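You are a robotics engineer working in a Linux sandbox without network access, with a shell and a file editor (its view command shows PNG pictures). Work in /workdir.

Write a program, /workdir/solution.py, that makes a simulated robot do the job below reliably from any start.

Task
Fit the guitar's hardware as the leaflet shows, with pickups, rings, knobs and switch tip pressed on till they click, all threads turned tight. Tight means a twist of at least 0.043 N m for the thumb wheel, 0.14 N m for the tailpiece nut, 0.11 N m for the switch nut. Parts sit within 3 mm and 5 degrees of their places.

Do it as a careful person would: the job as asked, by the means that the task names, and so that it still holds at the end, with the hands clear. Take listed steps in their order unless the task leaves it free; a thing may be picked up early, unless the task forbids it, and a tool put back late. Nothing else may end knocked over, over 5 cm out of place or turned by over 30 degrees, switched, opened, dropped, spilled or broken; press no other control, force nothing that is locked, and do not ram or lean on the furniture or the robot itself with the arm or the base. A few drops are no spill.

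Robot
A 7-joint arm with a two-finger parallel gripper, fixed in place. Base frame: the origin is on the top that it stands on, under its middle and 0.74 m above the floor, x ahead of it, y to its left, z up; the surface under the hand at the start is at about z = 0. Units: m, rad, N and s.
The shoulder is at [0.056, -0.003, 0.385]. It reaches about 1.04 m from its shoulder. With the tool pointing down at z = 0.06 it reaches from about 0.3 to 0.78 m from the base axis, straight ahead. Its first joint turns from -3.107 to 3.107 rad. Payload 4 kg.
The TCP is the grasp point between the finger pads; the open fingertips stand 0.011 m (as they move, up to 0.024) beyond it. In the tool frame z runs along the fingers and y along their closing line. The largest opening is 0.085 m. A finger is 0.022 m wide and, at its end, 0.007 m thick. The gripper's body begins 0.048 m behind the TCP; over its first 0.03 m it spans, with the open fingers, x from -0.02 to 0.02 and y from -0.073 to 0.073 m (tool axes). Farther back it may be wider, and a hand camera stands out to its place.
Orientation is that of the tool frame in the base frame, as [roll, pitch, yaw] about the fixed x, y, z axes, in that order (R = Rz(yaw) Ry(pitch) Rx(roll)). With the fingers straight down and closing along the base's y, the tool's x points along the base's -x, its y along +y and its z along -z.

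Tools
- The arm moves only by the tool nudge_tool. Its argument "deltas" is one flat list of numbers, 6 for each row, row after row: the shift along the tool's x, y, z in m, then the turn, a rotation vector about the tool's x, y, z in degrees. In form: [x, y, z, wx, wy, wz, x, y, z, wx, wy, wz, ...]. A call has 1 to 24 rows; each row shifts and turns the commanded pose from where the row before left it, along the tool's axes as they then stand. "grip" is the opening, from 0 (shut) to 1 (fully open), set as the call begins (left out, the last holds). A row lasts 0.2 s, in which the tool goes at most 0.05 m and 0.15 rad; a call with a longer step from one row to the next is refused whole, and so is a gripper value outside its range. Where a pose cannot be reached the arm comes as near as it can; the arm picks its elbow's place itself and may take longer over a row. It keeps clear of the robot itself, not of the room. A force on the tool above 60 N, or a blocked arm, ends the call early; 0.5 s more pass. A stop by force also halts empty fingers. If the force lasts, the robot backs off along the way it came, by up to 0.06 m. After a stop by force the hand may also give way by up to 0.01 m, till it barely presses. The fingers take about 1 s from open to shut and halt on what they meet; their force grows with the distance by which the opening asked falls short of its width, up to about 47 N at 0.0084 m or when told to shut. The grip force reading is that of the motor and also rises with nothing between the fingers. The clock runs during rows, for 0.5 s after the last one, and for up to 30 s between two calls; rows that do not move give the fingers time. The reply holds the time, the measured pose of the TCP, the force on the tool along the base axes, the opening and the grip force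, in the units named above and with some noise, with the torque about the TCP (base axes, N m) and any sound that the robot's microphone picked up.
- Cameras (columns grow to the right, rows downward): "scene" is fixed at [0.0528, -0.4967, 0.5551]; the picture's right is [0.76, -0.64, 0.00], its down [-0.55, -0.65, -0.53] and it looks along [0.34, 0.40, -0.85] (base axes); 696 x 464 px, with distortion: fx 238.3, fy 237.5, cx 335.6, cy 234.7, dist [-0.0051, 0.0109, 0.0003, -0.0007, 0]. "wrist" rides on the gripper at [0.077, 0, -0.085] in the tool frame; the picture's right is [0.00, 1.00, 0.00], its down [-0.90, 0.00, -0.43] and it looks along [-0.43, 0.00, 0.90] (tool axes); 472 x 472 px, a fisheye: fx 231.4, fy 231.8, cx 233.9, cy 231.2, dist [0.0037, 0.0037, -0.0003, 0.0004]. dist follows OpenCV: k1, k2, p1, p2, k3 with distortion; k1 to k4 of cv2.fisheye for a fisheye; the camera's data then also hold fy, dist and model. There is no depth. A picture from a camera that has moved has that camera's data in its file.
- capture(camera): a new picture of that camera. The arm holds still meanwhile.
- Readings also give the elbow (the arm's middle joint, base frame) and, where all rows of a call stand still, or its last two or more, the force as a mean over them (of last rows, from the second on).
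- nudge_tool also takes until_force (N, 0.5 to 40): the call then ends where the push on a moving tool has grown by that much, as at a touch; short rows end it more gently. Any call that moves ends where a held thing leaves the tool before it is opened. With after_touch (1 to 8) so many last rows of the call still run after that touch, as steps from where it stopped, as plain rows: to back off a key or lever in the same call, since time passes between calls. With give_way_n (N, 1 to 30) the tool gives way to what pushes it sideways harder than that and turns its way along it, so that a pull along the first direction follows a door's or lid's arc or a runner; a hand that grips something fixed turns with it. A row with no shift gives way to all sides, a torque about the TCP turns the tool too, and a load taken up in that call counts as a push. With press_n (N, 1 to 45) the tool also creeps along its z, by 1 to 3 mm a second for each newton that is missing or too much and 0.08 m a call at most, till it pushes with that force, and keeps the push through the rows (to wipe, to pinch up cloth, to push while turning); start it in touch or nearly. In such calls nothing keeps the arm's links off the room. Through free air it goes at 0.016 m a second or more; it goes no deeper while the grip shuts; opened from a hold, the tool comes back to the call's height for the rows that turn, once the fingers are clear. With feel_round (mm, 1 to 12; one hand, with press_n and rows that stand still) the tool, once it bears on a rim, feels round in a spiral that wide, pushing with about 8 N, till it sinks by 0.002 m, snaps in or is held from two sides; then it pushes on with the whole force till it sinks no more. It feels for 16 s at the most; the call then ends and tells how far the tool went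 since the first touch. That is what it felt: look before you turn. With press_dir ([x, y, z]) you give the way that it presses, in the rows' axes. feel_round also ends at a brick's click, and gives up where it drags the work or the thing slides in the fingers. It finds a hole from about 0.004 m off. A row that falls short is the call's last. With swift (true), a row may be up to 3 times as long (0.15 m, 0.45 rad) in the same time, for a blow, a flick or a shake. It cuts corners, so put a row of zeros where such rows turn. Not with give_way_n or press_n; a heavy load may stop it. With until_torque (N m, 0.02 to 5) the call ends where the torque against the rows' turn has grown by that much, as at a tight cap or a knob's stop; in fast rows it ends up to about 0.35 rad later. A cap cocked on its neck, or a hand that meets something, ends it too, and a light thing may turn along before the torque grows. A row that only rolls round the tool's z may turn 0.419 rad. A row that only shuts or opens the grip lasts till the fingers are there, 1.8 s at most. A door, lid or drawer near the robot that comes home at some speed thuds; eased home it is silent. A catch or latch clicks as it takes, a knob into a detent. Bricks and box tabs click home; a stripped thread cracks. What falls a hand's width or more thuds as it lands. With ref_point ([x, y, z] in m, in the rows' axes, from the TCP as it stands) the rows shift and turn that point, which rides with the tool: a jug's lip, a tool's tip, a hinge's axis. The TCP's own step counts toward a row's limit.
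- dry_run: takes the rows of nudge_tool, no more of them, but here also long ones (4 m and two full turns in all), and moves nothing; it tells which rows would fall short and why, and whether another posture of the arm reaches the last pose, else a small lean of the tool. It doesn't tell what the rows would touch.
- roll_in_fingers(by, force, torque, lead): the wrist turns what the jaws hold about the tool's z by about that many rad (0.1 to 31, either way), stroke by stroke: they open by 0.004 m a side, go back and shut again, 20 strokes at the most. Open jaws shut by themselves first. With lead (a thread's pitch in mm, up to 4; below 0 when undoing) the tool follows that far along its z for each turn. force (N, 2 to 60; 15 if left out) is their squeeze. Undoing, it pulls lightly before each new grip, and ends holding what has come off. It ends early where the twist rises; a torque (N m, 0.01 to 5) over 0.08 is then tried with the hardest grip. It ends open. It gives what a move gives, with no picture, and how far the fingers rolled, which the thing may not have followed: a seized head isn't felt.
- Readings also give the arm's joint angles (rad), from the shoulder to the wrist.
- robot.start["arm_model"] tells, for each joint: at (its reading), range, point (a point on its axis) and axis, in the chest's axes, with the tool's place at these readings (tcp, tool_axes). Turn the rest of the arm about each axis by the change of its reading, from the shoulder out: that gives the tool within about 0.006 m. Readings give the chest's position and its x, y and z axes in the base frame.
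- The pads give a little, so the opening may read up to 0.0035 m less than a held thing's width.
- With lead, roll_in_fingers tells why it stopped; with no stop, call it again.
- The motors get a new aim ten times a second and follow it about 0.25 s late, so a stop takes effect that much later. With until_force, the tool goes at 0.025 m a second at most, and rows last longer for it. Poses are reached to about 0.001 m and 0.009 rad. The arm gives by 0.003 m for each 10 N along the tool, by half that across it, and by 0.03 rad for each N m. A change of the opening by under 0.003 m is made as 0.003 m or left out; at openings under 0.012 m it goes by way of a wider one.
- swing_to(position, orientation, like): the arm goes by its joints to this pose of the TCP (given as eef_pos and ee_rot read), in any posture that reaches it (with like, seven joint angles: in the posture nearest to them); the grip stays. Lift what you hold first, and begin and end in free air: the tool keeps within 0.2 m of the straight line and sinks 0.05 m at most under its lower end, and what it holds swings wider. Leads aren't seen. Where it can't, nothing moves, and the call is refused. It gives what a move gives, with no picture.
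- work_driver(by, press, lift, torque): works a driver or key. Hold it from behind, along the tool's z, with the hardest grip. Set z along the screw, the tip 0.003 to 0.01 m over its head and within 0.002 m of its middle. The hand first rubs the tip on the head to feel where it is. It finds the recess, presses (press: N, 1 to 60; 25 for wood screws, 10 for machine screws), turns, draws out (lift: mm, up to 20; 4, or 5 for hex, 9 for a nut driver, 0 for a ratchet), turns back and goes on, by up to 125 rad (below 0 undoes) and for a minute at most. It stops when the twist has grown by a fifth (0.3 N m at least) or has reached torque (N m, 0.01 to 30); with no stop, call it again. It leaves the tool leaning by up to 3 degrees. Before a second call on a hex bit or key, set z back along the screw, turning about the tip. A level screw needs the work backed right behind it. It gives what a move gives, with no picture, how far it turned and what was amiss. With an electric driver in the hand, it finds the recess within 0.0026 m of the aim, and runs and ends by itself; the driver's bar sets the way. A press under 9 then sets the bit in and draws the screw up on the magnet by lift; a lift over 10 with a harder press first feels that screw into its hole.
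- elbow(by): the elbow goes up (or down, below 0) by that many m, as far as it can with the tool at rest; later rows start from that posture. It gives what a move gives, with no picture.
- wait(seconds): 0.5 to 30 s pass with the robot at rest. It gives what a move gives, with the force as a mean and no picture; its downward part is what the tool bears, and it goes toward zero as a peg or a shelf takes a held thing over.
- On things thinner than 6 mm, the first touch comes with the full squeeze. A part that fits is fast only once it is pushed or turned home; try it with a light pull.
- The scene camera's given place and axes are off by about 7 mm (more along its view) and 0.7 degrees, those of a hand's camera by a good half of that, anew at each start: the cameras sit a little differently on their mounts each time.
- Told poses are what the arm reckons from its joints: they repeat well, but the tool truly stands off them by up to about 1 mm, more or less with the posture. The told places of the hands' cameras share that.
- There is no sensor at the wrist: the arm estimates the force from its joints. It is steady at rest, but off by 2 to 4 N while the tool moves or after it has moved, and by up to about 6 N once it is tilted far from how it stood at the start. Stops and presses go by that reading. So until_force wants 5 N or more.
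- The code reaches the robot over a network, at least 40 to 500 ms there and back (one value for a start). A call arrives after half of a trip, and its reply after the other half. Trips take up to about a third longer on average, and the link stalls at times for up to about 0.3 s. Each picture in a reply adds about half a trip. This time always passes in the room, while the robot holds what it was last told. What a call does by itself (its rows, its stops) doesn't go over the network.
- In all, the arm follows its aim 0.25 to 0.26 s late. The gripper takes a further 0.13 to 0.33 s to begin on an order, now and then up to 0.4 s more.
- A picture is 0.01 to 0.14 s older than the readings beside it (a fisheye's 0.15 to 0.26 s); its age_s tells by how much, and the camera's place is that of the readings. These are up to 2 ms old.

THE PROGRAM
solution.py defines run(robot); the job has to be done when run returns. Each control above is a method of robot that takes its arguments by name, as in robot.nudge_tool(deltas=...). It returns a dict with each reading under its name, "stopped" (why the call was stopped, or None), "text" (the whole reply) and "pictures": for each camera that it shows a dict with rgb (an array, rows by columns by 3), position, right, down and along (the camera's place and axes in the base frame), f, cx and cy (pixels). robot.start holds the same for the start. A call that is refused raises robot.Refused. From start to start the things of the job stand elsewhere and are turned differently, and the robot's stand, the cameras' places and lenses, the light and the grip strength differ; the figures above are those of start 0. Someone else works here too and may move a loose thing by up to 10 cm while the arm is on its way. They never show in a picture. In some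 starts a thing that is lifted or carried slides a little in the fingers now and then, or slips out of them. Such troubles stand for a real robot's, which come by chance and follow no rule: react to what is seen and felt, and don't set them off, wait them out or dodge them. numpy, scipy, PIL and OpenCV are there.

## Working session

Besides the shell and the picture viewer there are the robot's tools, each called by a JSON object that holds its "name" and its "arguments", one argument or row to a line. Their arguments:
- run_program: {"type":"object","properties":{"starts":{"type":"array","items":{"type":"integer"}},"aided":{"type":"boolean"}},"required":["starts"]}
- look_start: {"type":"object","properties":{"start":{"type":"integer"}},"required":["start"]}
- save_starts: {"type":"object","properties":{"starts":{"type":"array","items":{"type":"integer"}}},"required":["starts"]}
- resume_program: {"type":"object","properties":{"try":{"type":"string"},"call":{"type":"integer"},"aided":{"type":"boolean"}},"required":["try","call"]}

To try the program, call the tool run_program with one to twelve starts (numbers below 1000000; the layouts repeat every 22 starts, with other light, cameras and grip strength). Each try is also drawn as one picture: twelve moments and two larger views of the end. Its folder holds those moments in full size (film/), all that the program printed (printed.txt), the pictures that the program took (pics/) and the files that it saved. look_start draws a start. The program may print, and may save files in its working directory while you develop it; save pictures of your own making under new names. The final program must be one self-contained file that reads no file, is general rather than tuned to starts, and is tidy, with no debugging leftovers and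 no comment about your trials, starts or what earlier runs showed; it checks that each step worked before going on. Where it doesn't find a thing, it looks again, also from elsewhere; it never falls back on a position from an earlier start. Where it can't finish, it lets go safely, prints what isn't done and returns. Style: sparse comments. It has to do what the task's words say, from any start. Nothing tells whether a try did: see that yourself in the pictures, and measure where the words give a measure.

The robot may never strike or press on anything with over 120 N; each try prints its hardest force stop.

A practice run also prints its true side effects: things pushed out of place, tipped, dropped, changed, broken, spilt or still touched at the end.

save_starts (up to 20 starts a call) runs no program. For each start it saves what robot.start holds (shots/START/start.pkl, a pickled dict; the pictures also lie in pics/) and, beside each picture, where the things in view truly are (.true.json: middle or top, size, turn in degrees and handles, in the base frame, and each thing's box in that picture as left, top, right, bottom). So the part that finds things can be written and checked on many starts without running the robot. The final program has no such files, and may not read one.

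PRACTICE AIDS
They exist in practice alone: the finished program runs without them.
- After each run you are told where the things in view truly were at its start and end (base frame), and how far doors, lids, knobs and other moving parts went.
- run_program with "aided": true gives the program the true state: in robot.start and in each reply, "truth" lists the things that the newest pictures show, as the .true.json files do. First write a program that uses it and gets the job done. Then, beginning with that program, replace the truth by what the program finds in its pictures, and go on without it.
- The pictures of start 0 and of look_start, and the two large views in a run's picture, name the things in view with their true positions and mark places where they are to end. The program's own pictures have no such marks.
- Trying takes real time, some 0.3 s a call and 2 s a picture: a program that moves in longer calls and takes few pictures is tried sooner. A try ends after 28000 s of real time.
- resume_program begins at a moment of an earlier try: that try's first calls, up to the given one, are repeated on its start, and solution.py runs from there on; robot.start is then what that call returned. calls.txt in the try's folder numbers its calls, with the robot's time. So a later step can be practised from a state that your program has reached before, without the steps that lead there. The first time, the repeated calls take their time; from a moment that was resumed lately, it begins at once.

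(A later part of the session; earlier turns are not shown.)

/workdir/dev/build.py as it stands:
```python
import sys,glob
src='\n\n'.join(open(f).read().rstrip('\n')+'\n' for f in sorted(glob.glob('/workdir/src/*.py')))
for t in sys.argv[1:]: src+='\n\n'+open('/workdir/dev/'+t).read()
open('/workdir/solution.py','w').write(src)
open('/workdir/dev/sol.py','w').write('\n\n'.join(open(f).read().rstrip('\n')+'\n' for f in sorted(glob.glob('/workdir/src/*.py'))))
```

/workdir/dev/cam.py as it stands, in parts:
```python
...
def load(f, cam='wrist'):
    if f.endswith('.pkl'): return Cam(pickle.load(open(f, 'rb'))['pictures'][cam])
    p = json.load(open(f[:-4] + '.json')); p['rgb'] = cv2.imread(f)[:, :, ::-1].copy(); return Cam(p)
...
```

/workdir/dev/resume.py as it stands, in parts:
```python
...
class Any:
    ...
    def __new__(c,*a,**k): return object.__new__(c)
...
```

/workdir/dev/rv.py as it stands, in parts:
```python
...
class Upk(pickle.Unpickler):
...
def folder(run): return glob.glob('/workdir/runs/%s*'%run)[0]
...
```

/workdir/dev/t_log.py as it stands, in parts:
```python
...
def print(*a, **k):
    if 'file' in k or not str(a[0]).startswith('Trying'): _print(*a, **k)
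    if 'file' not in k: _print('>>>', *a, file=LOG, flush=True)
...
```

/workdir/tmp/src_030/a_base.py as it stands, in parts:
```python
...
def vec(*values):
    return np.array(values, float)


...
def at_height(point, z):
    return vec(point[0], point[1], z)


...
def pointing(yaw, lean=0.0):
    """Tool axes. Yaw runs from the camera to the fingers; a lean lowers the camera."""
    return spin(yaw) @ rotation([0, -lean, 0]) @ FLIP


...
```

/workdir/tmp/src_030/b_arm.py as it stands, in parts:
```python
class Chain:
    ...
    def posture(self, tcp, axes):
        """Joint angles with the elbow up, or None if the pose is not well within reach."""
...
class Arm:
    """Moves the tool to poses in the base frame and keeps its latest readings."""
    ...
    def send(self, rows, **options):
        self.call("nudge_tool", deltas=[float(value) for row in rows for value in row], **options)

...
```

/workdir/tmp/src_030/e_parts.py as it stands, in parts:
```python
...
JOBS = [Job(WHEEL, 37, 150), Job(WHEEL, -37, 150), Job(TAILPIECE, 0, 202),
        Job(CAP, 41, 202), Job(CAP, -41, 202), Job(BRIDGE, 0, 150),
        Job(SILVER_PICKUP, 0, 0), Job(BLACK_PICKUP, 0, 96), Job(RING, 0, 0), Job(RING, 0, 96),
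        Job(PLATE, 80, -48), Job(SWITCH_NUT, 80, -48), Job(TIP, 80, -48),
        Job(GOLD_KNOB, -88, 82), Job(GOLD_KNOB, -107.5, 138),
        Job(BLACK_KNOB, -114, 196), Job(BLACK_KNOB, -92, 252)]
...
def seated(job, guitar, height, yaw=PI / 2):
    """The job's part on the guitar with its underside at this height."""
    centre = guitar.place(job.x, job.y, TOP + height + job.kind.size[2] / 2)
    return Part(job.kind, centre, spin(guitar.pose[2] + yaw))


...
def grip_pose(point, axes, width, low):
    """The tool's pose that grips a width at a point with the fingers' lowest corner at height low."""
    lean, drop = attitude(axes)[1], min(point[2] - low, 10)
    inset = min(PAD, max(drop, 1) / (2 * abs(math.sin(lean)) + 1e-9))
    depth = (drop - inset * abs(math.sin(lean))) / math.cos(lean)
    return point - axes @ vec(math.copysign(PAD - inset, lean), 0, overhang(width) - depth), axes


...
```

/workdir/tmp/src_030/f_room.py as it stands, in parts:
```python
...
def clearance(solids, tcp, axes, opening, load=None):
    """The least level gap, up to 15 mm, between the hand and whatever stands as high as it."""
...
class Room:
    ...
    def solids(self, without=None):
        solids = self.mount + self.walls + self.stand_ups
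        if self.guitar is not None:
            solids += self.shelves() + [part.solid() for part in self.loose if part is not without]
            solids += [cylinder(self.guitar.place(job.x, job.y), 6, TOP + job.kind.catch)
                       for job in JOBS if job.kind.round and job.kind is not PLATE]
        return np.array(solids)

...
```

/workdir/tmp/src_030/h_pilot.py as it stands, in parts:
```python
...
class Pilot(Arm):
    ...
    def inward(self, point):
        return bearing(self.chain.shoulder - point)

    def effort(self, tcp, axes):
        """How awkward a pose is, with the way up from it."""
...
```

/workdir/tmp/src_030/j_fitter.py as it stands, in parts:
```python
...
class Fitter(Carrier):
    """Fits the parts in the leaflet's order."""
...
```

{"name": "run_program", "arguments": {
  "starts": [6,9,10,11,12,14,15,16,17,18],
  "aided": true
}}

```text
start 6: the program ran to its end; ended at 829 s after 428 calls; force stops 1, the hardest at 160 N; side effects: wj guitar was pushed out of place; picture: runs/030_start6/film.png
truly, at the start (base frame, m): guitar bridge middle [0.468, -0.18, 0.006], turned 1.0 degrees; guitar tailpiece middle [0.492, -0.425, 0.006], turned 6.0 degrees; switch plate middle [0.168, -0.235, 0.018], turned 90.0 degrees; guitar pickup middle [0.171, 0.446, 0.013], turned 46.0 degrees; pickup ring middle [0.403, -0.17, 0.004], turned -2.0 degrees; guitar pickup middle [0.282, 0.525, 0.013], turned 113.0 degrees; pickup ring middle [0.291, -0.231, 0.004], turned -8.0 degrees; thumb wheel middle [0.154, -0.144, 0.011], turned -90.0 degrees; tailpiece nut middle [0.121, -0.248, 0.007], turned 62.0 degrees; thumb wheel middle [0.168, -0.185, 0.019], turned -90.0 degrees; tailpiece nut middle [-0.048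, -0.213, 0.007], turned 43.0 degrees; volume knob middle [0.509, -0.154, 0.008], turned -175.0 degrees; volume knob middle [0.228, -0.248, 0.008], turned -118.0 degrees; tone knob middle [0.498, -0.016, 0.008], turned 28.0 degrees; switch nut middle [0.168, -0.285, 0.02], turned -90.0 degrees; switch tip middle [0.003, -0.284, 0.006], turned -17.0 degrees
truly, at the end (base frame, m): guitar bridge middle [0.468, -0.18, 0.006], turned 1.0 degrees; guitar tailpiece middle [0.492, -0.425, 0.006], turned 6.0 degrees; switch plate middle [0.168, -0.235, 0.018], turned 90.0 degrees; guitar pickup middle [0.171, 0.446, 0.013], turned 46.0 degrees; pickup ring middle [0.403, -0.17, 0.004], turned -2.0 degrees; guitar pickup middle [0.282, 0.525, 0.013], turned 113.0 degrees; pickup ring middle [0.291, -0.231, 0.004], turned -8.0 degrees; thumb wheel middle [0.332, 0.245, 0.05], turned -128.0 degrees; thumb wheel middle [0.168, -0.185, 0.019], turned -90.0 degrees; tailpiece nut middle [-0.048, -0.213, 0.007], turned 43.0 degrees; volume knob middle [0.509, -0.154, 0.008], turned -175.0 degrees; volume knob middle [0.228, -0.248, 0.008], turned -118.0 degrees; tone knob middle [0.307, -0.128, 0.008], turned -103.0 degrees; tone knob middle [0.498, -0.016, 0.008], turned 28.0 degrees; switch nut middle [0.168, -0.285, 0.02], turned -90.0 degrees; switch tip middle [0.003, -0.284, 0.006], turned -17.0 degrees
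Stopped: a step failed every time
Stopped: a step failed every time
Not done: ['thumb wheel', 'tailpiece', 'tailpiece nut', 'tailpiece nut', 'bridge', 'silver pickup', 'black pickup', 'pickup ring', 'pickup ring', 'switch plate', 'switch nut', 'switch tip', 'gold knob', 'gold knob', 'black knob', 'black knob'] cpu 63 MB 321

start 9: the program ran to its end; ended at 11561 s after 5252 calls; force stops 1, the hardest at 97 N; side effects: wj guitar was pushed out of place; picture: runs/030_start9/film.png
truly, at the start (base frame, m): guitar bridge middle [0.513, -0.086, 0.006], turned -1.0 degrees; guitar tailpiece middle [0.49, -0.424, 0.006], turned -18.0 degrees; switch plate middle [0.168, -0.335, 0.018], turned 90.0 degrees; guitar pickup middle [0.163, 0.302, 0.013], turned -59.0 degrees; pickup ring middle [0.403, -0.27, 0.004], turned -2.0 degrees; guitar pickup middle [0.267, 0.341, 0.013], turned 45.0 degrees; pickup ring middle [0.326, -0.436, 0.004], turned -29.0 degrees; thumb wheel middle [0.168, -0.235, 0.019], turned -90.0 degrees; tailpiece nut middle [0.101, -0.532, 0.007], turned -11.0 degrees; thumb wheel middle [0.168, -0.285, 0.019], turned -90.0 degrees; tailpiece nut middle [0.044, -0.473, 0.007], turned 91.0 degrees; volume knob middle [0.233, -0.235, 0.008], turned -90.0 degrees; volume knob middle [0.24, -0.33, 0.008], turned -54.0 degrees; tone knob middle [0.101, -0.307, 0.008], turned 66.0 degrees; switch nut middle [0.168, -0.385, 0.02], turned -90.0 degrees; switch tip middle [0.506, -0.203, 0.006], turned -62.0 degrees
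truly, at the end (base frame, m): 
FAILED 2 tailpiece dev: one survey only
FAILED 5 bridge dev: one survey only
FAILED 6 silver pickup dev: one survey only
FAILED 7 black pickup dev: one survey only
FAILED 8 pickup ring dev: one survey only
FAILED 9 pickup ring a step failed every time
FAILED 16 black knob dev: one survey only
Not done: [] cpu 3306 MB 351

start 10: the program ran to its end; ended at 13076 s after 5637 calls; force stops 0; side effects: none; picture: runs/030_start10/film.png
truly, at the start (base frame, m): guitar bridge middle [0.485, -0.421, 0.006], turned 11.0 degrees; guitar tailpiece middle [0.505, -0.27, 0.006], turned -16.0 degrees; switch plate middle [0.168, -0.335, 0.018], turned 90.0 degrees; guitar pickup middle [0.273, 0.411, 0.013], turned 133.0 degrees; pickup ring middle [0.403, -0.27, 0.004], turned -2.0 degrees; guitar pickup middle [0.401, 0.329, 0.013], turned 102.0 degrees; pickup ring middle [0.357, -0.412, 0.004], turned 7.0 degrees; thumb wheel middle [0.155, -0.249, 0.011], turned -94.0 degrees; tailpiece nut middle [0.083, -0.258, 0.007], turned 12.0 degrees; thumb wheel middle [0.168, -0.285, 0.019], turned -90.0 degrees; tailpiece nut middle [0.038, -0.456, 0.007], turned -17.0 degrees; volume knob middle [0.498, -0.147, 0.008], turned -134.0 degrees; tone knob middle [0.267, -0.349, 0.008], turned -60.0 degrees; tone knob middle [0.11, -0.433, 0.008], turned -94.0 degrees; switch nut middle [0.168, -0.385, 0.02], turned -90.0 degrees; switch tip middle [0.005, -0.524, 0.006], turned 122.0 degrees
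truly, at the end (base frame, m): guitar bridge middle [0.271, 0.059, 0.057], turned 90.0 degrees; guitar tailpiece middle [0.266, -0.095, 0.067], turned 119.0 degrees; switch plate middle [0.351, -0.139, 0.045], turned 173.0 degrees; guitar pickup middle [0.271, 0.005, 0.042], turned 90.0 degrees; pickup ring middle [0.27, -0.092, 0.057], turned 90.0 degrees; guitar pickup middle [0.27, -0.091, 0.048], turned 90.0 degrees; pickup ring middle [0.271, -0.091, 0.049], turned 90.0 degrees; tailpiece nut middle [0.313, 0.111, 0.061], turned 131.0 degrees; tailpiece nut middle [0.231, 0.111, 0.061], turned 106.0 degrees; volume knob middle [0.183, -0.009, 0.053], turned -160.0 degrees; volume knob middle [0.296, -0.398, 0.008], turned -65.0 degrees; tone knob middle [0.158, 0.105, 0.053], turned -146.0 degrees; switch nut middle [0.351, -0.139, 0.051], turned -41.0 degrees; switch tip middle [0.351, -0.139, 0.071], turned -118.0 degrees; electric guitar middle [0.269, -0.24, 0.037], turned -90.0 degrees
FAILED 1 thumb wheel dev: one survey only
FAILED 2 tailpiece dev: one survey only
FAILED 5 bridge dev: one survey only
FAILED 6 silver pickup dev: one survey only
FAILED 8 pickup ring a step failed every time
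FAILED 9 pickup ring dev: one survey only
FAILED 14 gold knob dev: one survey only
FAILED 16 black knob dev: one survey only
Not done: [] cpu 3917 MB 342

start 11: the program ran to its end; ended at 9850 s after 4555 calls; force stops 0; side effects: none; picture: runs/030_start11/film.png
truly, at the start (base frame, m): guitar bridge middle [0.486, -0.222, 0.006], turned -19.0 degrees; guitar tailpiece middle [0.479, -0.423, 0.006], turned 2.0 degrees; switch plate middle [0.168, -0.335, 0.018], turned 90.0 degrees; guitar pickup middle [0.386, 0.34, 0.013], turned -176.0 degrees; pickup ring middle [0.403, -0.27, 0.004], turned -2.0 degrees; guitar pickup middle [0.295, 0.394, 0.013], turned 120.0 degrees; pickup ring middle [0.321, -0.422, 0.004], turned -24.0 degrees; thumb wheel middle [0.166, -0.251, 0.011], turned -93.0 degrees; tailpiece nut middle [0.057, -0.255, 0.007], turned -160.0 degrees; thumb wheel middle [0.168, -0.285, 0.019], turned -90.0 degrees; volume knob middle [0.233, -0.235, 0.008], turned -90.0 degrees; volume knob middle [-0.01, -0.478, 0.008], turned 137.0 degrees; tone knob middle [0.082, -0.372, 0.008], turned -142.0 degrees; tone knob middle [0.005, -0.398, 0.008], turned 15.0 degrees; switch nut middle [0.167, -0.384, 0.02], turned -88.0 degrees; switch tip middle [0.493, -0.313, 0.006], turned 178.0 degrees
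truly, at the end (base frame, m): guitar bridge middle [0.276, 0.057, 0.055], turned 107.0 degrees; guitar tailpiece middle [0.274, 0.12, 0.049], turned 90.0 degrees; switch plate middle [0.338, -0.211, 0.004], turned 179.0 degrees; guitar pickup middle [0.274, 0.014, 0.042], turned 91.0 degrees; pickup ring middle [0.274, -0.082, 0.047], turned 90.0 degrees; guitar pickup middle [0.274, -0.082, 0.042], turned -89.0 degrees; pickup ring middle [0.274, 0.014, 0.047], turned 90.0 degrees; tailpiece nut middle [0.314, 0.12, 0.061], turned -78.0 degrees; thumb wheel middle [0.237, 0.068, 0.05], turned -26.0 degrees; volume knob middle [0.166, 0.056, 0.053], turned -64.0 degrees; volume knob middle [0.186, 0.0, 0.053], turned -118.0 degrees; tone knob middle [0.156, 0.522, 0.012], turned 158.0 degrees; tone knob middle [0.16, 0.114, 0.053], turned 166.0 degrees; switch nut middle [0.354, -0.13, 0.051], turned -10.0 degrees; switch tip middle [0.354, -0.13, 0.071], turned 167.0 degrees; electric guitar middle [0.273, -0.231, 0.037], turned -90.0 degrees
FAILED 10 switch plate dev: one survey only
FAILED 16 black knob dev: one survey only
Not done: [] cpu 1944 MB 353

start 12: the program ran to its end; ended at 8993 s after 3564 calls; force stops 0; side effects: none; picture: runs/030_start12/film.png
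truly, at the start (base frame, m): guitar bridge middle [0.486, -0.218, 0.006], turned 3.0 degrees; guitar tailpiece middle [0.48, -0.359, 0.006], turned 1.0 degrees; switch plate middle [0.168, -0.285, 0.018], turned 90.0 degrees; guitar pickup middle [0.187, 0.359, 0.013], turned 55.0 degrees; pickup ring middle [0.403, -0.22, 0.004], turned -2.0 degrees; guitar pickup middle [0.094, 0.31, 0.013], turned -87.0 degrees; pickup ring middle [0.289, -0.33, 0.004], turned -16.0 degrees; thumb wheel middle [0.168, -0.185, 0.019], turned -90.0 degrees; tailpiece nut middle [-0.003, -0.304, 0.007], turned 45.0 degrees; thumb wheel middle [0.168, -0.235, 0.019], turned -90.0 degrees; tailpiece nut middle [0.047, -0.385, 0.007], turned -153.0 degrees; volume knob middle [0.233, -0.185, 0.008], turned -90.0 degrees; volume knob middle [0.001, -0.405, 0.008], turned -49.0 degrees; tone knob middle [-0.008, -0.22, 0.008], turned -158.0 degrees; switch nut middle [0.168, -0.335, 0.02], turned -90.0 degrees; switch tip middle [0.121, -0.425, 0.006], turned 82.0 degrees
truly, at the end (base frame, m): guitar bridge middle [0.415, -0.378, 0.007], turned 43.0 degrees; guitar tailpiece middle [0.271, 0.178, 0.049], turned 90.0 degrees; switch plate middle [0.306, -0.202, 0.002], turned -179.0 degrees; guitar pickup middle [0.271, 0.071, 0.042], turned -89.0 degrees; pickup ring middle [0.273, -0.025, 0.047], turned 91.0 degrees; guitar pickup middle [0.272, -0.025, 0.046], turned -90.0 degrees; pickup ring middle [0.271, 0.071, 0.047], turned 91.0 degrees; tailpiece nut middle [0.312, 0.178, 0.061], turned 165.0 degrees; thumb wheel middle [0.308, 0.126, 0.05], turned 1.0 degrees; tailpiece nut middle [0.23, 0.177, 0.061], turned -8.0 degrees; volume knob middle [0.233, -0.185, 0.008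], turned -90.0 degrees; volume knob middle [0.184, 0.057, 0.053], turned 98.0 degrees; tone knob middle [0.321, -0.22, 0.011], turned 102.0 degrees; tone knob middle [0.157, 0.171, 0.053], turned -22.0 degrees; switch nut middle [0.353, -0.072, 0.051], turned -29.0 degrees; switch tip middle [0.151, -0.444, 0.01], turned -178.0 degrees
FAILED 1 thumb wheel dev: one survey only
FAILED 5 bridge dev: one survey only
FAILED 6 silver pickup dev: one survey only
FAILED 10 switch plate dev: one survey only
FAILED 12 switch tip a step failed every time
FAILED 14 gold knob dev: one survey only
FAILED 16 black knob dev: one survey only
Not done: [] cpu 1768 MB 335

start 14: the program ran to its end; ended at 8096 s after 3864 calls; force stops 0; side effects: none; picture: runs/030_start14/film.png
truly, at the start (base frame, m): guitar bridge middle [0.491, -0.153, 0.006], turned -18.0 degrees; guitar tailpiece middle [0.468, -0.41, 0.006], turned -1.0 degrees; switch plate middle [0.168, -0.335, 0.018], turned 90.0 degrees; guitar pickup middle [0.097, 0.317, 0.013], turned 134.0 degrees; pickup ring middle [0.403, -0.27, 0.004], turned -2.0 degrees; guitar pickup middle [0.286, 0.416, 0.013], turned 19.0 degrees; pickup ring middle [0.321, -0.316, 0.004], turned 19.0 degrees; thumb wheel middle [0.168, -0.235, 0.019], turned -90.0 degrees; tailpiece nut middle [0.118, -0.47, 0.007], turned -81.0 degrees; thumb wheel middle [0.168, -0.285, 0.019], turned -90.0 degrees; volume knob middle [0.481, -0.319, 0.008], turned -8.0 degrees; volume knob middle [0.117, -0.301, 0.008], turned -154.0 degrees; tone knob middle [0.127, -0.237, 0.008], turned -89.0 degrees; tone knob middle [0.508, -0.482, 0.008], turned 165.0 degrees; switch nut middle [0.168, -0.385, 0.02], turned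 -90.0 degrees; switch tip middle [0.078, -0.441, 0.006], turned 76.0 degrees
truly, at the end (base frame, m): guitar bridge middle [0.272, 0.066, 0.056], turned 90.0 degrees; guitar tailpiece middle [0.272, 0.119, 0.049], turned 90.0 degrees; switch plate middle [0.353, -0.131, 0.045], turned -165.0 degrees; guitar pickup middle [0.273, 0.013, 0.042], turned 90.0 degrees; pickup ring middle [0.273, 0.013, 0.047], turned 90.0 degrees; guitar pickup middle [0.273, -0.083, 0.042], turned -90.0 degrees; pickup ring middle [0.273, -0.083, 0.047], turned 91.0 degrees; tailpiece nut middle [0.314, 0.119, 0.061], turned 37.0 degrees; thumb wheel middle [0.195, -0.281, 0.008], turned -72.0 degrees; tailpiece nut middle [0.232, 0.119, 0.062], turned 158.0 degrees; volume knob middle [0.185, -0.001, 0.053], turned 51.0 degrees; volume knob middle [0.134, 0.003, 0.01], turned -120.0 degrees; tone knob middle [0.159, 0.113, 0.053], turned -41.0 degrees; tone knob middle [0.181, 0.169, 0.053], turned 21.0 degrees; switch nut middle [0.353, -0.131, 0.051], turned -56.0 degrees; switch tip middle [0.353, -0.131, 0.071], turned 54.0 degrees
FAILED 0 thumb wheel a step failed every time
FAILED 1 thumb wheel dev: one survey only
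FAILED 5 bridge dev: one survey only
FAILED 14 gold knob dev: one survey only
Not done: [] cpu 1188 MB 330

start 15: the program ran to its end; ended at 4205 s after 1816 calls; force stops 1, the hardest at 91 N; side effects: wj guitar was pushed out of place; picture: runs/030_start15/film.png
truly, at the start (base frame, m): guitar bridge middle [0.481, -0.233, 0.006], turned 1.0 degrees; guitar tailpiece middle [0.493, -0.41, 0.006], turned 15.0 degrees; switch plate middle [0.168, -0.285, 0.018], turned 90.0 degrees; guitar pickup middle [0.207, 0.368, 0.013], turned -88.0 degrees; pickup ring middle [0.403, -0.22, 0.004], turned -2.0 degrees; pickup ring middle [0.319, -0.36, 0.004], turned 0.0 degrees; thumb wheel middle [0.168, -0.185, 0.019], turned -90.0 degrees; tailpiece nut middle [0.066, -0.353, 0.007], turned 35.0 degrees; thumb wheel middle [0.168, -0.235, 0.019], turned -90.0 degrees; tailpiece nut middle [0.105, -0.466, 0.007], turned -92.0 degrees; volume knob middle [0.49, -0.14, 0.008], turned -154.0 degrees; tone knob middle [0.24, -0.224, 0.008], turned -77.0 degrees; tone knob middle [0.007, -0.207, 0.008], turned -176.0 degrees; switch nut middle [0.168, -0.335, 0.02], turned -90.0 degrees; switch tip middle [0.233, -0.397, 0.01], turned -97.0 degrees; guitar leaflet middle [0.629, -0.284, 0.133], turned -90.0 degrees
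truly, at the end (base frame, m): guitar bridge middle [0.481, -0.233, 0.006], turned 1.0 degrees; guitar tailpiece middle [0.474, 0.052, 0.012], turned 180.0 degrees; switch plate middle [0.162, -0.282, 0.018], turned 90.0 degrees; guitar pickup middle [0.209, 0.371, 0.013], turned -88.0 degrees; pickup ring middle [0.403, -0.22, 0.004], turned -2.0 degrees; guitar pickup middle [0.082, 0.456, 0.013], turned -44.0 degrees; pickup ring middle [0.319, -0.36, 0.004], turned 0.0 degrees; thumb wheel middle [0.34, 0.197, 0.064], turned 158.0 degrees; tailpiece nut middle [0.332, 0.215, 0.065], turned 147.0 degrees; thumb wheel middle [0.271, 0.222, 0.066], turned -3.0 degrees; volume knob middle [0.49, -0.14, 0.008], turned -154.0 degrees; volume knob middle [0.323, -0.215, 0.008], turned -92.0 degrees; tone knob middle [0.24, -0.224, 0.008], turned -77.0 degrees; tone knob middle [0.007, -0.207, 0.008], turned -176.0 degrees; switch nut middle [0.168, -0.335, 0.02], turned -90.0 degrees; switch tip middle [0.233, -0.397, 0.01], turned -97.0 degrees
FAILED 2 tailpiece dev: one survey only
FAILED 3 tailpiece nut a step failed every time
Stopped: a step failed every time
Stopped: a step failed every time
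Not done: ['tailpiece nut', 'bridge', 'silver pickup', 'black pickup', 'pickup ring', 'pickup ring', 'switch plate', 'switch nut', 'switch tip', 'gold knob', 'gold knob', 'black knob', 'black knob'] cpu 502 MB 339

start 16: the program ran to its end; ended at 1369 s after 683 calls; force stops 1, the hardest at 108 N; side effects: wj guitar was pushed out of place; picture: runs/030_start16/film.png
truly, at the start (base frame, m): guitar bridge middle [0.49, -0.204, 0.006], turned -162.0 degrees; guitar tailpiece middle [0.485, -0.386, 0.006], turned 2.0 degrees; switch plate middle [0.168, -0.285, 0.018], turned 90.0 degrees; guitar pickup middle [0.379, 0.45, 0.013], turned 90.0 degrees; pickup ring middle [0.403, -0.22, 0.004], turned -2.0 degrees; guitar pickup middle [0.294, 0.37, 0.013], turned 48.0 degrees; pickup ring middle [0.322, -0.278, 0.004], turned -10.0 degrees; thumb wheel middle [0.168, -0.185, 0.019], turned -90.0 degrees; tailpiece nut middle [0.028, -0.426, 0.007], turned -54.0 degrees; thumb wheel middle [0.168, -0.235, 0.019], turned -90.0 degrees; volume knob middle [0.483, -0.094, 0.008], turned 127.0 degrees; volume knob middle [0.252, -0.265, 0.008], turned -98.0 degrees; tone knob middle [-0.004, -0.376, 0.008], turned 74.0 degrees; tone knob middle [0.105, -0.229, 0.008], turned -170.0 degrees; switch nut middle [0.168, -0.335, 0.02], turned -90.0 degrees; switch tip middle [0.108, -0.413, 0.006], turned -118.0 degrees
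truly, at the end (base frame, m): guitar bridge middle [0.49, -0.204, 0.006], turned -162.0 degrees; guitar tailpiece middle [0.485, -0.386, 0.006], turned 2.0 degrees; switch plate middle [0.168, -0.285, 0.018], turned 90.0 degrees; guitar pickup middle [0.379, 0.45, 0.013], turned 90.0 degrees; pickup ring middle [0.403, -0.22, 0.004], turned -2.0 degrees; guitar pickup middle [0.276, 0.507, 0.013], turned 147.0 degrees; pickup ring middle [0.322, -0.278, 0.004], turned -10.0 degrees; tailpiece nut middle [0.028, -0.426, 0.007], turned -54.0 degrees; thumb wheel middle [0.318, 0.239, 0.053], turned 124.0 degrees; tailpiece nut middle [0.305, -0.413, 0.007], turned -65.0 degrees; volume knob middle [0.483, -0.094, 0.008], turned 127.0 degrees; volume knob middle [0.252, -0.265, 0.008], turned -98.0 degrees; tone knob middle [-0.004, -0.376, 0.008], turned 74.0 degrees; tone knob middle [0.105, -0.229, 0.008], turned -170.0 degrees; switch nut middle [0.168, -0.335, 0.02], turned -90.0 degrees
FAILED 0 thumb wheel a step failed every time
Stopped: a step failed every time
Stopped: a step failed every time
Not done: ['thumb wheel', 'tailpiece', 'tailpiece nut', 'tailpiece nut', 'bridge', 'silver pickup', 'black pickup', 'pickup ring', 'pickup ring', 'switch plate', 'switch nut', 'switch tip', 'gold knob', 'gold knob', 'black knob', 'black knob'] cpu 113 MB 326

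start 17: the program ran to its end; ended at 12711 s after 4854 calls; force stops 0; side effects: none; picture: runs/030_start17/film.png
truly, at the start (base frame, m): guitar bridge middle [0.489, -0.209, 0.006], turned 19.0 degrees; guitar tailpiece middle [0.482, -0.349, 0.006], turned -2.0 degrees; switch plate middle [0.168, -0.235, 0.018], turned 90.0 degrees; guitar pickup middle [0.034, 0.323, 0.013], turned 16.0 degrees; pickup ring middle [0.403, -0.17, 0.004], turned -2.0 degrees; guitar pickup middle [0.161, 0.432, 0.013], turned 58.0 degrees; pickup ring middle [0.37, -0.327, 0.004], turned 11.0 degrees; thumb wheel middle [0.173, -0.15, 0.011], turned -86.0 degrees; tailpiece nut middle [0.11, -0.22, 0.007], turned -19.0 degrees; thumb wheel middle [0.168, -0.185, 0.019], turned -90.0 degrees; tailpiece nut middle [0.113, -0.345, 0.007], turned 170.0 degrees; volume knob middle [0.233, -0.135, 0.008], turned -90.0 degrees; volume knob middle [0.086, -0.454, 0.008], turned -57.0 degrees; tone knob middle [0.065, -0.321, 0.008], turned -64.0 degrees; switch nut middle [0.168, -0.285, 0.02], turned -90.0 degrees; guitar leaflet middle [0.627, -0.257, 0.133], turned -90.0 degrees
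truly, at the end (base frame, m): guitar bridge middle [0.272, 0.167, 0.057], turned 90.0 degrees; guitar tailpiece middle [0.273, 0.219, 0.049], turned 90.0 degrees; switch plate middle [0.352, -0.031, 0.045], turned 59.0 degrees; guitar pickup middle [0.273, 0.113, 0.042], turned -90.0 degrees; pickup ring middle [0.273, 0.017, 0.047], turned 90.0 degrees; guitar pickup middle [0.273, 0.016, 0.047], turned -90.0 degrees; pickup ring middle [0.273, 0.113, 0.047], turned 90.0 degrees; tailpiece nut middle [0.101, -0.22, 0.007], turned -17.0 degrees; tailpiece nut middle [0.314, 0.219, 0.062], turned -76.0 degrees; volume knob middle [0.233, -0.135, 0.008], turned -90.0 degrees; volume knob middle [0.27, 0.151, 0.055], turned 1.0 degrees; tone knob middle [0.159, 0.213, 0.053], turned -5.0 degrees; tone knob middle [0.18, 0.269, 0.053], turned 79.0 degrees; switch nut middle [0.234, -0.24, 0.004], turned -63.0 degrees; switch tip middle [0.302, -0.338, 0.01], turned -73.0 degrees; electric guitar middle [0.271, -0.133, 0.037], turned -90.0 degrees
FAILED 1 thumb wheel dev: one survey only
FAILED 4 tailpiece nut dev: one survey only
FAILED 5 bridge dev: one survey only
FAILED 6 silver pickup dev: one survey only
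FAILED 11 switch nut dev: one survey only
FAILED 12 switch tip dev: one survey only
FAILED 13 gold knob a step failed every time
FAILED 14 gold knob dev: one survey only
Not done: [] cpu 2785 MB 328

start 18: the program ran to its end; ended at 13571 s after 5736 calls; force stops 0; side effects: none; picture: runs/030_start18/film.png
truly, at the start (base frame, m): guitar bridge middle [0.493, -0.182, 0.006], turned -144.0 degrees; guitar tailpiece middle [0.489, -0.324, 0.006], turned 171.0 degrees; switch plate middle [0.168, -0.235, 0.018], turned 90.0 degrees; guitar pickup middle [0.248, 0.45, 0.013], turned 29.0 degrees; pickup ring middle [0.403, -0.17, 0.004], turned -2.0 degrees; guitar pickup middle [0.373, 0.427, 0.013], turned -147.0 degrees; pickup ring middle [0.299, -0.355, 0.004], turned -4.0 degrees; thumb wheel middle [0.18, -0.137, 0.016], turned -95.0 degrees; tailpiece nut middle [0.043, -0.267, 0.007], turned -109.0 degrees; thumb wheel middle [0.154, -0.192, 0.011], turned -90.0 degrees; tailpiece nut middle [0.014, -0.444, 0.007], turned 15.0 degrees; volume knob middle [0.233, -0.135, 0.008], turned -90.0 degrees; volume knob middle [0.04, -0.4, 0.008], turned -145.0 degrees; tone knob middle [0.09, -0.208, 0.008], turned -65.0 degrees; switch nut middle [0.168, -0.285, 0.02], turned -90.0 degrees; switch tip middle [0.123, -0.284, 0.006], turned 23.0 degrees
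truly, at the end (base frame, m): guitar bridge middle [0.273, 0.163, 0.059], turned -90.0 degrees; guitar tailpiece middle [0.272, 0.214, 0.049], turned -90.0 degrees; switch plate middle [0.453, -0.209, 0.002], turned -164.0 degrees; guitar pickup middle [0.273, 0.109, 0.042], turned -89.0 degrees; pickup ring middle [0.324, -0.068, 0.05], turned 0.0 degrees; guitar pickup middle [0.273, 0.013, 0.042], turned -90.0 degrees; pickup ring middle [0.273, 0.013, 0.048], turned 90.0 degrees; tailpiece nut middle [0.231, 0.215, 0.061], turned -41.0 degrees; tailpiece nut middle [0.313, 0.215, 0.061], turned 137.0 degrees; volume knob middle [0.233, -0.135, 0.008], turned -90.0 degrees; volume knob middle [0.185, 0.094, 0.053], turned -36.0 degrees; tone knob middle [0.299, -0.143, 0.008], turned -111.0 degrees; tone knob middle [0.158, 0.208, 0.053], turned 59.0 degrees; switch nut middle [0.353, -0.035, 0.062], turned -36.0 degrees; switch tip middle [0.354, -0.035, 0.071], turned -89.0 degrees; electric guitar middle [0.272, -0.136, 0.037], turned -90.0 degrees
FAILED 0 thumb wheel a step failed every time
FAILED 2 tailpiece dev: one survey only
FAILED 8 pickup ring dev: one survey only
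FAILED 9 pickup ring dev: one survey only
FAILED 10 switch plate a step failed every time
FAILED 11 switch nut a step failed every time
FAILED 14 gold knob dev: one survey only
FAILED 16 black knob dev: one survey only
Not done: [] cpu 2254 MB 336
```

```bash
cd /workdir
cut -c1-170 runs/030_start6/log.txt | head -30; grep -n "hardest" runs/030_start6/trace.txt | head -1 | cut -c1-20
```

```text
[40 63s] guitar [302.1  21.4  -0.2] mount [ 2.7 -3.   6.   4.8  4.3 -4.7] gains [ 9.5  9.7 10.3]
[116 175s] noted 21 survey 28s rail True 2 16 lack ['black knob'] weak []
[116 175s] JOB 0 thumb wheel
[121 209s] turn by 4.1
[140 257s] register [ 8.2 -0.8  3.4]
[152 281s] inspect thumb wheel 0.59 [-148. -165.   11.] t0 -> thumb wheel 1.00 [-148. -165.   11.] t0 err [-0.7  0.8  0. ] dyaw 0 tilt 0
[152 281s] pick [-180.    25.8] w 19 30 
[165 310s] DROP u 0.48 at [ 31.  21. 125.]
>>> Trying again: the thumb wheel left the fingers
[186 342s] noted 4 search thumb wheel 1.00 [ 46.  93. 100.] t0* 7s rail True 2 16 lack ['black knob'] weak []
[186 342s]    found ['thumb wheel 0.66 [40. 63. 46.] t0*'] truth [([41, 63, 46], 0), ([-133, -207, 19], 0)]
[203 385s] inspect thumb wheel 0.66 [40. 63. 46.] t0* -> thumb wheel 1.00 [40. 63. 46.] t0* err [-0.7 -0.1  0.2] dyaw 0 tilt 0
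[203 385s] pick [-165.     5.7] w 19 30 
[220 417s] put on [-144.1    5.7]
[231 434s] touch 6.9 home 3.8 [-146.9    5.6] 
>>> Trying again: the thumb wheel could not be turned
[276 500s] register [-56.7  95.2 -20. ]
[290 523s] noted 4 search thumb wheel 1.00 [ 36. 151.  53.] t0* 7s rail True 2 15 lack ['black knob', 'thumb wheel'] weak []
[290 523s]    found [] truth [([29, 224, 53], 0), ([-133, -207, 19], 0)]
[296 543s] touch 7.2 home 3.8 [-140.1    0.1] 
[339 693s] touch 3.9 home 3.8 [-140.3   -0. ] 
[360 747s] touch 3.9 home 3.8 [-139.8    0.2] 
[368 768s] roll True
[370 770s] turn by 20.6
>>> Trying again: the neck is out of reach
[372 773s] turn by 20.6
>>> Trying again: the neck is out of reach
[374 775s] turn by 20.6
>>> Trying again: the neck is out of reach
[376 778s] turn by 20.6
243:241 449 fasten>s
```

```bash
cd /workdir && awk '$1>=234 && $1<=243' runs/030_start6/trace.txt | cut -c1-420; for s in 9 15 16; do n=$(grep "hardest" runs/030_start$s/trace.txt | head -1 | cut -d' ' -f1); echo "== $s $n"; awk -v n=$n '$1>=n-4 && $1<=n' runs/030_start$s/trace.txt | cut -c1-290; done
```

```text
234 437 fasten>screw>run_down>reach_nut>travel>move nudge 2  [331.1 168.5 125.7] [-146.9    5.5] F [ 0.1 -0.4  0.3] w 28.1 0N 
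235 439 fasten>screw>run_down>reach_nut>travel>swing swing 0  [338.4 176.5 125.1] [-88.   10.2] F [ 0.3 -0.9 -0.8] w 28.1 0N 
236 441 fasten>screw>run_down>reach_nut>travel>move nudge 3 {'until_force': 12} [338.2 176.3 100.3] [-88.1  10.2] F [ 1.2 -0.5  2.7] w 28.1 0N 
237 443 fasten>screw>run_down>reach_nut>lower>move nudge 7 {'until_force': 6} [338.8 175.8  72.4] [-88.1  10.2] F [ 0.6 -0.6  1.9] w 28.1 0N 
238 444 fasten>screw>run_down>reach_nut>settle>move nudge 3  [338.6 175.4  70.3] [-88.1  10.2] F [ 1.3 -0.7  1.5] w 28.1 0N 
239 445 fasten>screw>run_down>reach_nut>settle>move nudge 3  [338.5 177.2  70.4] [-88.1  10.6] F [ 2.  -1.4  1. ] w 28.1 0N 
240 447 fasten>screw>run_down>reach_nut>settle>move nudge 3  [338.8 176.   70.4] [-88.1  10.2] F [ 1.  -0.6  0.4] w 28.1 0N 
241 449 fasten>screw>run_down nudge 16 {'grip': 0.11764705882352941} [336.4 185.2  74.3] [-126.2    9.2] F [ 0.6 -1.  -0.7] w 9.2 0N ['stops so far: 1, the hardest at 160 N', 'stopped in row 8: the force on the tool passed its limit at 160 N (the readings are from after the stop); the ']
242 450 free_hand>grip nudge 1 {'grip': 0.20235294117647057} [336.4 185.2  74.2] [-126.1    9.2] F [ 0.6 -0.9 -0.7] w 17.2 0N ['stops so far: 1, the hardest at 160 N']
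243 452 free_hand>lift nudge 5  [337.4 185.6 114.6] [-126.1    9.2] F [ 0.2 -0.5 -2.1] w 17.2 0N ['stops so far: 1, the hardest at 160 N']
== 9 906
902 2015 fasten>screw>run_down>reach_nut>travel>swing swing 0  [331.3 125.8 124.5] [-95.7  10.5] F [-1.1 -0.4  0.6] w 28.8 0N 
903 2016 fasten>screw>run_down>reach_nut>travel>move nudge 2 {'until_force': 12} [331.7 126.  112.3] [-95.7  10.5] F [-0.3 -2.   3.5] w 28.8 0N 
904 2018 fasten>screw>run_down>reach_nut>lower>move nudge 7 {'until_force': 6} [331.3 126.   84.4] [-95.7  10.5] F [-1.1  0.5  0.6] w 28.8 0N 
905 2019 fasten>screw>run_down>reach_nut>settle>move nudge 3  [331.  126.   82.6] [-95.7  10.5] F [ 0.7 -1.3  0.2] w 28.8 0N 
906 2022 fasten>screw>run_down nudge 16 {'grip': 0.12941176470588237} [330.4 143.9  86.8] [-145.6    9.8] F [-1.9 -0.5 -0.7] w 10.7 0N ['stops so far: 1, the hardest at 97 N', 'stopped in row 9: the force on the tool passed its limit at 97 N (the readings are from after the stop); the c']
== 15 1346
1342 3285 put_on>travel>swing swing 0  [319.7 177.3 124.8] [-149.7    5.8] F [ 2.1 -0.8  2.8] w 19.7 43N 
1343 3286 put_on>travel>move nudge 2 {'until_force': 12} [319.4 176.9 111.2] [-149.7    5.9] F [ 0.8 -0.2  0.4] w 19.7 43N 
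1344 3288 put_on>lower>move nudge 5 {'until_force': 6} [319.8 176.9  91.9] [-149.7    5.8] F [ 0.9 -0.9  2. ] w 19.7 43N 
1345 3290 put_on>settle>move nudge 3  [319.8 176.9  92.2] [-149.7    5.8] F [ 0.9 -0.8  2. ] w 19.7 44N 
1346 3291 put_on>lower>move nudge 4 {'until_force': 6} [313.3 205.4  96.5] [-147.2    1.9] F [ 0.1 -0.3  2. ] w 19.7 42N ['stops so far: 1, the hardest at 91 N', 'stopped in row 3: the force on the tool passed its limit at 91 N (the readings are from after the stop); the c']
== 16 389
385 845 fasten>screw>run_down>reach_nut>travel>swing swing 0  [338.6 126.  125.3] [-96.   10.5] F [-0.1 -0.3  0.5] w 28.1 0N 
386 847 fasten>screw>run_down>reach_nut>travel>move nudge 3 {'until_force': 12} [338.8 125.9 100.4] [-96.2  10.5] F [-0.9 -0.9 -0.5] w 28.1 0N 
387 849 fasten>screw>run_down>reach_nut>lower>move nudge 7 {'until_force': 6} [339.  125.9  72.9] [-96.1  10.5] F [-0.6  0.5  1.5] w 28.1 0N 
388 851 fasten>screw>run_down>reach_nut>settle>move nudge 3  [338.8 126.1  70.8] [-96.2  10.5] F [-0.3 -1.1 -0.3] w 28.1 0N 
389 855 fasten>screw>run_down nudge 16 {'grip': 0.11764705882352941} [348.8 137.5  79.9] [-210.4   10.5] F [ 0.1  0.2 -0.8] w 10.0 0N ['stops so far: 1, the hardest at 108 N', 'stopped in row 16: the force on the tool passed its limit at 108 N (the readings are from after the stop); the']
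```

```bash
cd /workdir && cut -c1-170 runs/030_start16/log.txt | sed -n 3,34p; echo; awk -F'[][ ]' '$2>=760 && $2<=960' runs/030_start9/log.txt | cut -c1-170; echo;  awk -F'[][ ]' '$2>=1230 && $2<=1400' runs/030_start15/log.txt | cut -c1-170
```

```text
[125 226s] JOB 0 thumb wheel
[151 326s] inspect thumb wheel 0.60 [-135. -155.   19.] t0 -> thumb wheel 1.00 [-135. -156.   19.] t0 err [-0.   0.7  0. ] dyaw 0 tilt 0
[151 326s] pick [-240.    20.6] w 19 30 
[162 354s] DROP u 0.45 at [ -9. -77. 125.]
>>> Trying again: the thumb wheel left the fingers
[183 387s] noted 4 search thumb wheel 1.00 [ 32. -15. 104.] t0* 8s rail True 2 17 lack [] weak ['tailpiece nut 0.33 [ -43. -507.    6.] t0']
[183 387s]    found ['thumb wheel 0.59 [  7. -50.  58.] t0*'] truth [([7, -51, 57], 0), ([-135, -207, 19], 0)]
[202 442s] inspect thumb wheel 0.59 [  7. -50.  58.] t0* -> thumb wheel 1.00 [  7. -51.  58.] t0* err [-0.1  0.1  1.5] dyaw 0 tilt 0
[202 442s] pick [-195.    10.3] w 19 30 
>>> Trying again: the thumb wheel left the fingers
[243 527s] noted 4 search thumb wheel 1.00 [ 38. 150.  58.] t1* 6s rail True 2 17 lack [] weak ['tailpiece nut 0.33 [ -43. -507.    6.] t0']
[243 527s]    found ['thumb wheel 0.55 [ 37. 150.  55.] t6*'] truth [([37, 149, 53], 0), ([-135, -207, 19], 0)]
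[258 567s] inspect thumb wheel 0.55 [ 37. 150.  55.] t6* -> thumb wheel 1.00 [ 37. 150.  55.] t15* err [-0.5  0.8  2. ] dyaw 0 tilt 0
[258 567s] pick [-227.9   10.3] w 19 30 
>>> Trying again: the thumb wheel left the fingers
[284 614s] register [-0.3  0.4  0.5]
[299 644s] noted 4 search thumb wheel 1.00 [ 37. 150.  84.] t15* 7s rail True 2 17 lack [] weak ['tailpiece nut 0.33 [ -43. -507.    6.] t0']
[299 644s]    found ['thumb wheel 0.58 [ 36. 151.  55.] t9*'] truth [([35, 150, 53], 0), ([-135, -207, 19], 0)]
[316 694s] inspect thumb wheel 0.58 [ 36. 151.  55.] t9* -> thumb wheel 1.00 [ 35. 151.  54.] t13* err [-0.2  0.7  1.3] dyaw 0 tilt 0
[316 694s] pick [-237.3   10.3] w 19 30 
[331 730s] put down thumb wheel 1.00 [-110.  450.    3.] t0* [-107.6   -2.9]
[349 774s] inspect thumb wheel 0.63 [-135. -206.   19.] t0 -> thumb wheel 1.00 [-135. -206.   19.] t0 err [-0.2  0.7  0. ] dyaw 0 tilt 0
[349 774s] pick [-225.    15.5] w 19 30 
[370 819s] put on [-149.1   15.4]
[381 839s] touch 7.2 home 3.8 [-149.6    5.6] 
>>> Trying again: the thumb wheel could not be turned
[426 920s] register [-61.7 129.4 -15.4]
[440 946s] noted 4 search thumb wheel 1.00 [ 35. 151.  53.] t0* 8s rail True 2 17 lack [] weak ['tailpiece nut 0.33 [ -43. -507.    6.] t0']
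[440 946s]    found ['thumb wheel 0.57 [ 13. 265.  55.] t17*'] truth [([-110, 451, 3], 0), ([13, 264, 53], 0)]
[456 986s] inspect thumb wheel 0.57 [ 13. 265.  55.] t17* -> thumb wheel 1.00 [ 13. 265.  53.] t0* err [ 0.1  0.7 -0.4] dyaw 0 tilt 0
[456 986s] pick [-135.     2.3] w 19 30 
>>> Trying again: the thumb wheel left the fingers

[761 1658s] register [22.5  2.   9.7]
[763 1661s] turn by -10.4
[784 1705s] register [-11.2  -0.8   0.5]
[784 1705s] JOB 3 tailpiece nut
[803 1733s] inspect tailpiece nut 0.49 [-259. -394.    6.] t0 -> tailpiece nut 1.00 [-259. -394.    6.] t0 
[803 1733s] pick [90.   5.7] w 20 31 
[817 1761s] DROP u 0.81 at [ 29. 201. 100.]
[838 1797s] noted 4 search tailpiece nut 1.00 [ 27. 200.  80.] t0* 8s rail True 2 14 lack [] weak ['tailpiece nut 0.29 [169. 206.  12.] t81*', 'black knob 0.23 [   3. -24
[838 1797s]    found ['tailpiece nut 0.29 [169. 206.  12.] t81*'] truth []
[844 1816s] touch 17.5 home 12.3 [-149.7    5.7] 
[898 2010s] touch 11.3 home 12.3 [-149.6    5.8] 
[943 2084s] register [-53.5  84.2 -23.9]
[958 2107s] noted 4 search tailpiece nut 1.00 [ 28. 202.  67.] t0* 8s rail True 2 14 lack [] weak ['tailpiece nut 0.30 [166. 207.  45.] t70*', 'black knob 0.23 [   3. -24
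[958 2107s]    found ['tailpiece nut 0.30 [166. 207.  45.] t70*'] truth []

[1293 3137s] noted 18 survey 51s rail True 2 14 lack [] weak []
[1307 3194s] noted 4 search tailpiece nut 0.29 [-359. -431.   10.] t90* 5s rail True 2 14 lack [] weak []
[1307 3194s]    found [] truth [([-317, -291, 7], 0), ([-355, -433, 10], 90)]
[1330 3250s] inspect tailpiece nut 0.47 [-319. -291.    6.] t0* -> tailpiece nut 1.00 [-318. -291.    6.] t0* err [-0.5  0.1 -0.5] dyaw 0 tilt 0
[1330 3250s] pick [75.   5.7] w 20 31 
[1350 3314s] put on [-147.6    2.4]
```

```bash
cd /workdir && cat dev/resume.py; ls runs/030_start6/*.pkl; grep -h register runs/030_start*/log.txt | awk '{gsub(/[][]/," "); if ($5>20||$5<-20) print}' | head -20; cat > tmp/a1.py <<'E'
import sys,time; sys.path.insert(0,'/workdir/dev')
from rv import *
f=Fitter.__new__(Fitter); f.__dict__.update(Upk(open(sorted(glob.glob(folder('030_start6')+'/search*.pkl'))[0],'rb')).load())
job=JOBS[0]; nut, solids = seated(job, f.room.guitar, job.kind.home), f.room.solids()
print(nut.centre, f.room.stand_ups)
for lean in (0,.18):
  for yaw in (1.05,0,-1.05):
    p=grip_pose(nut.centre, pointing(f.inward(nut.centre) + yaw, lean), 19, nut.bottom + job.kind.hold)
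    print(lean,yaw,f.effort(*p),clearance(solids,*p,28),f.chain.posture(*p),f.chain.posture(at_height(p[0],125),p[1]))
E
python tmp/a1.py
```

```text
"""python dev/resume.py RUN JOB [LAST] [ONLY,..] -> builds solution.py that resumes there"""
import os,sys,glob,pickle,subprocess,io
run=glob.glob('/workdir/runs/%s*'%sys.argv[1])[0]; job=int(sys.argv[2])
b=open('%s/state%02d.pkl'%(run,job),'rb').read()
class Any:
    def __init__(s,*a,**k): pass
    def __new__(c,*a,**k): return object.__new__(c)
class U(pickle.Unpickler):
    def persistent_load(s,i): return Any
n=U(io.BytesIO(b)).load()['n']
open('/workdir/dev/t_opt.py','w').write('LAST=%s\nONLY=%s\nSTATE=%r\n'%(sys.argv[3] if len(sys.argv)>3 else 99,'[%s]'%sys.argv[4] if len(sys.argv)>4 else None,b.hex()))
subprocess.run(['python','/workdir/dev/build.py','t_log.py','t_opt.py',*os.environ.get('TAILS','').split()])
print('try',run.split('/')[-1],'call',n)
runs/030_start6/search0172.pkl
runs/030_start6/search0276.pkl
runs/030_start6/shots.pkl
runs/030_start6/state00.pkl
runs/030_start6/state99.pkl
 426 920s  register  -61.7 129.4 -15.4 
 486 1043s  register  -60.2 130.  -15.1 
 542 1149s  register  -60.6 130.8 -14.5 
 598 1257s  register  -58.1 131.7 -14.3 
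 276 500s  register  -56.7  95.2 -20.  
 943 2084s  register  -53.5  84.2 -23.9 
 1023 2256s  register   6.1 74.3  0.8 
 1228 2708s  register   7.9 68.2  0.1 
 1574 3485s  register  -40.   76.  -15.2 
 1658 3681s  register   2.4 71.5 -0.  
 2186 4753s  register  -23.2  72.7  -8.6 
 2270 4941s  register  -0.3 70.8 -0.1 
 2937 6156s  register  28.1 74.1 10.2 
 2959 6200s  register  -4.8 71.7  0.4 
 2985 6260s  register  -28.7  72.5  -6.9 
 3338 7185s  register  -6.6 71.6  1.7 
 3460 7499s  register  -12.5  71.1  -0.3 
 3611 7839s  register  -49.9  73.9 -11.9 
 3665 7979s  register  -27.1  70.8  -3.5 
 3843 8413s  register  -18.5  69.6  -0.1 
[338.81 172.49  50.  ] [(np.float64(638.352971394494), np.float64(-218.59275509519145), np.float64(0.007033349069825725), 96.5, 220.0, 0.0, -50.0, 265, 0.7283018867924528), (np.float64(612.9073739015055), np.float64(318.4146779565846), np.float64(0.027033349069825744), 96.5, 220.0, 0.0, -50.0, 265, 0.7283018867924528)]
0 1.05 0.16537499999999994 11.000000000000016 None [ 0.55  0.59  0.    2.25 -0.    0.3   1.05]
0 0 0.0 10.999999999999993 None [ 0.55  0.59  0.    2.25 -0.    0.3   0.  ]
0 -1.05 0.16537499999999994 10.999999999999979 None [ 0.55  0.59  0.    2.25 -0.    0.3  -1.05]
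0.18 1.05 1.0235016134355635 11.000225103626011 [0.69 0.78 0.   2.15 0.43 0.34 0.49] [0.69 0.64 0.   2.14 0.3  0.49 0.63]
0.18 0 0.8999999999999998 11.00022510362599 [0.55 0.8  0.   2.07 0.   0.45 0.  ] [0.55 0.66 0.   2.06 0.   0.6  0.  ]
0.18 -1.05 1.0235016134355632 11.000225103625988 [ 0.41  0.78  0.    2.15 -0.43  0.34 -0.49] [ 0.41  0.64  0.    2.15 -0.3   0.49 -0.63]
```

```bash
cd /workdir && cat > dev/t_x.py <<'E'
def run(robot):
    f = Arm(robot); np.set_printoptions(precision=2)
    print(f.tcp, f.joints)
    centre = vec(338.81, 172.49, 50.); width, stroke, rows = 19, 2.1, 15
    point = (f.axes.T @ (centre - f.tcp) / 1000).tolist()
    turn = np.degrees(-f.axes[2] * stroke / rows)
    for i in range(3):
        f.send([f.STILL] + [[0, 0, 0, *turn]] * rows, grip=(width - 9) / 85, ref_point=point)
        print(f.tcp, f.joints, f.force, f.opening, f.stopped)
        if f.stopped: print(f.text); break
        f.send([f.STILL] + [[0, 0, 0, *-turn]] * rows, grip=(width + 9) / 85, ref_point=point)
        print(f.tcp, f.joints, f.force, f.opening, f.stopped)
E
python dev/build.py t_x.py
```

```text
(no output)
```

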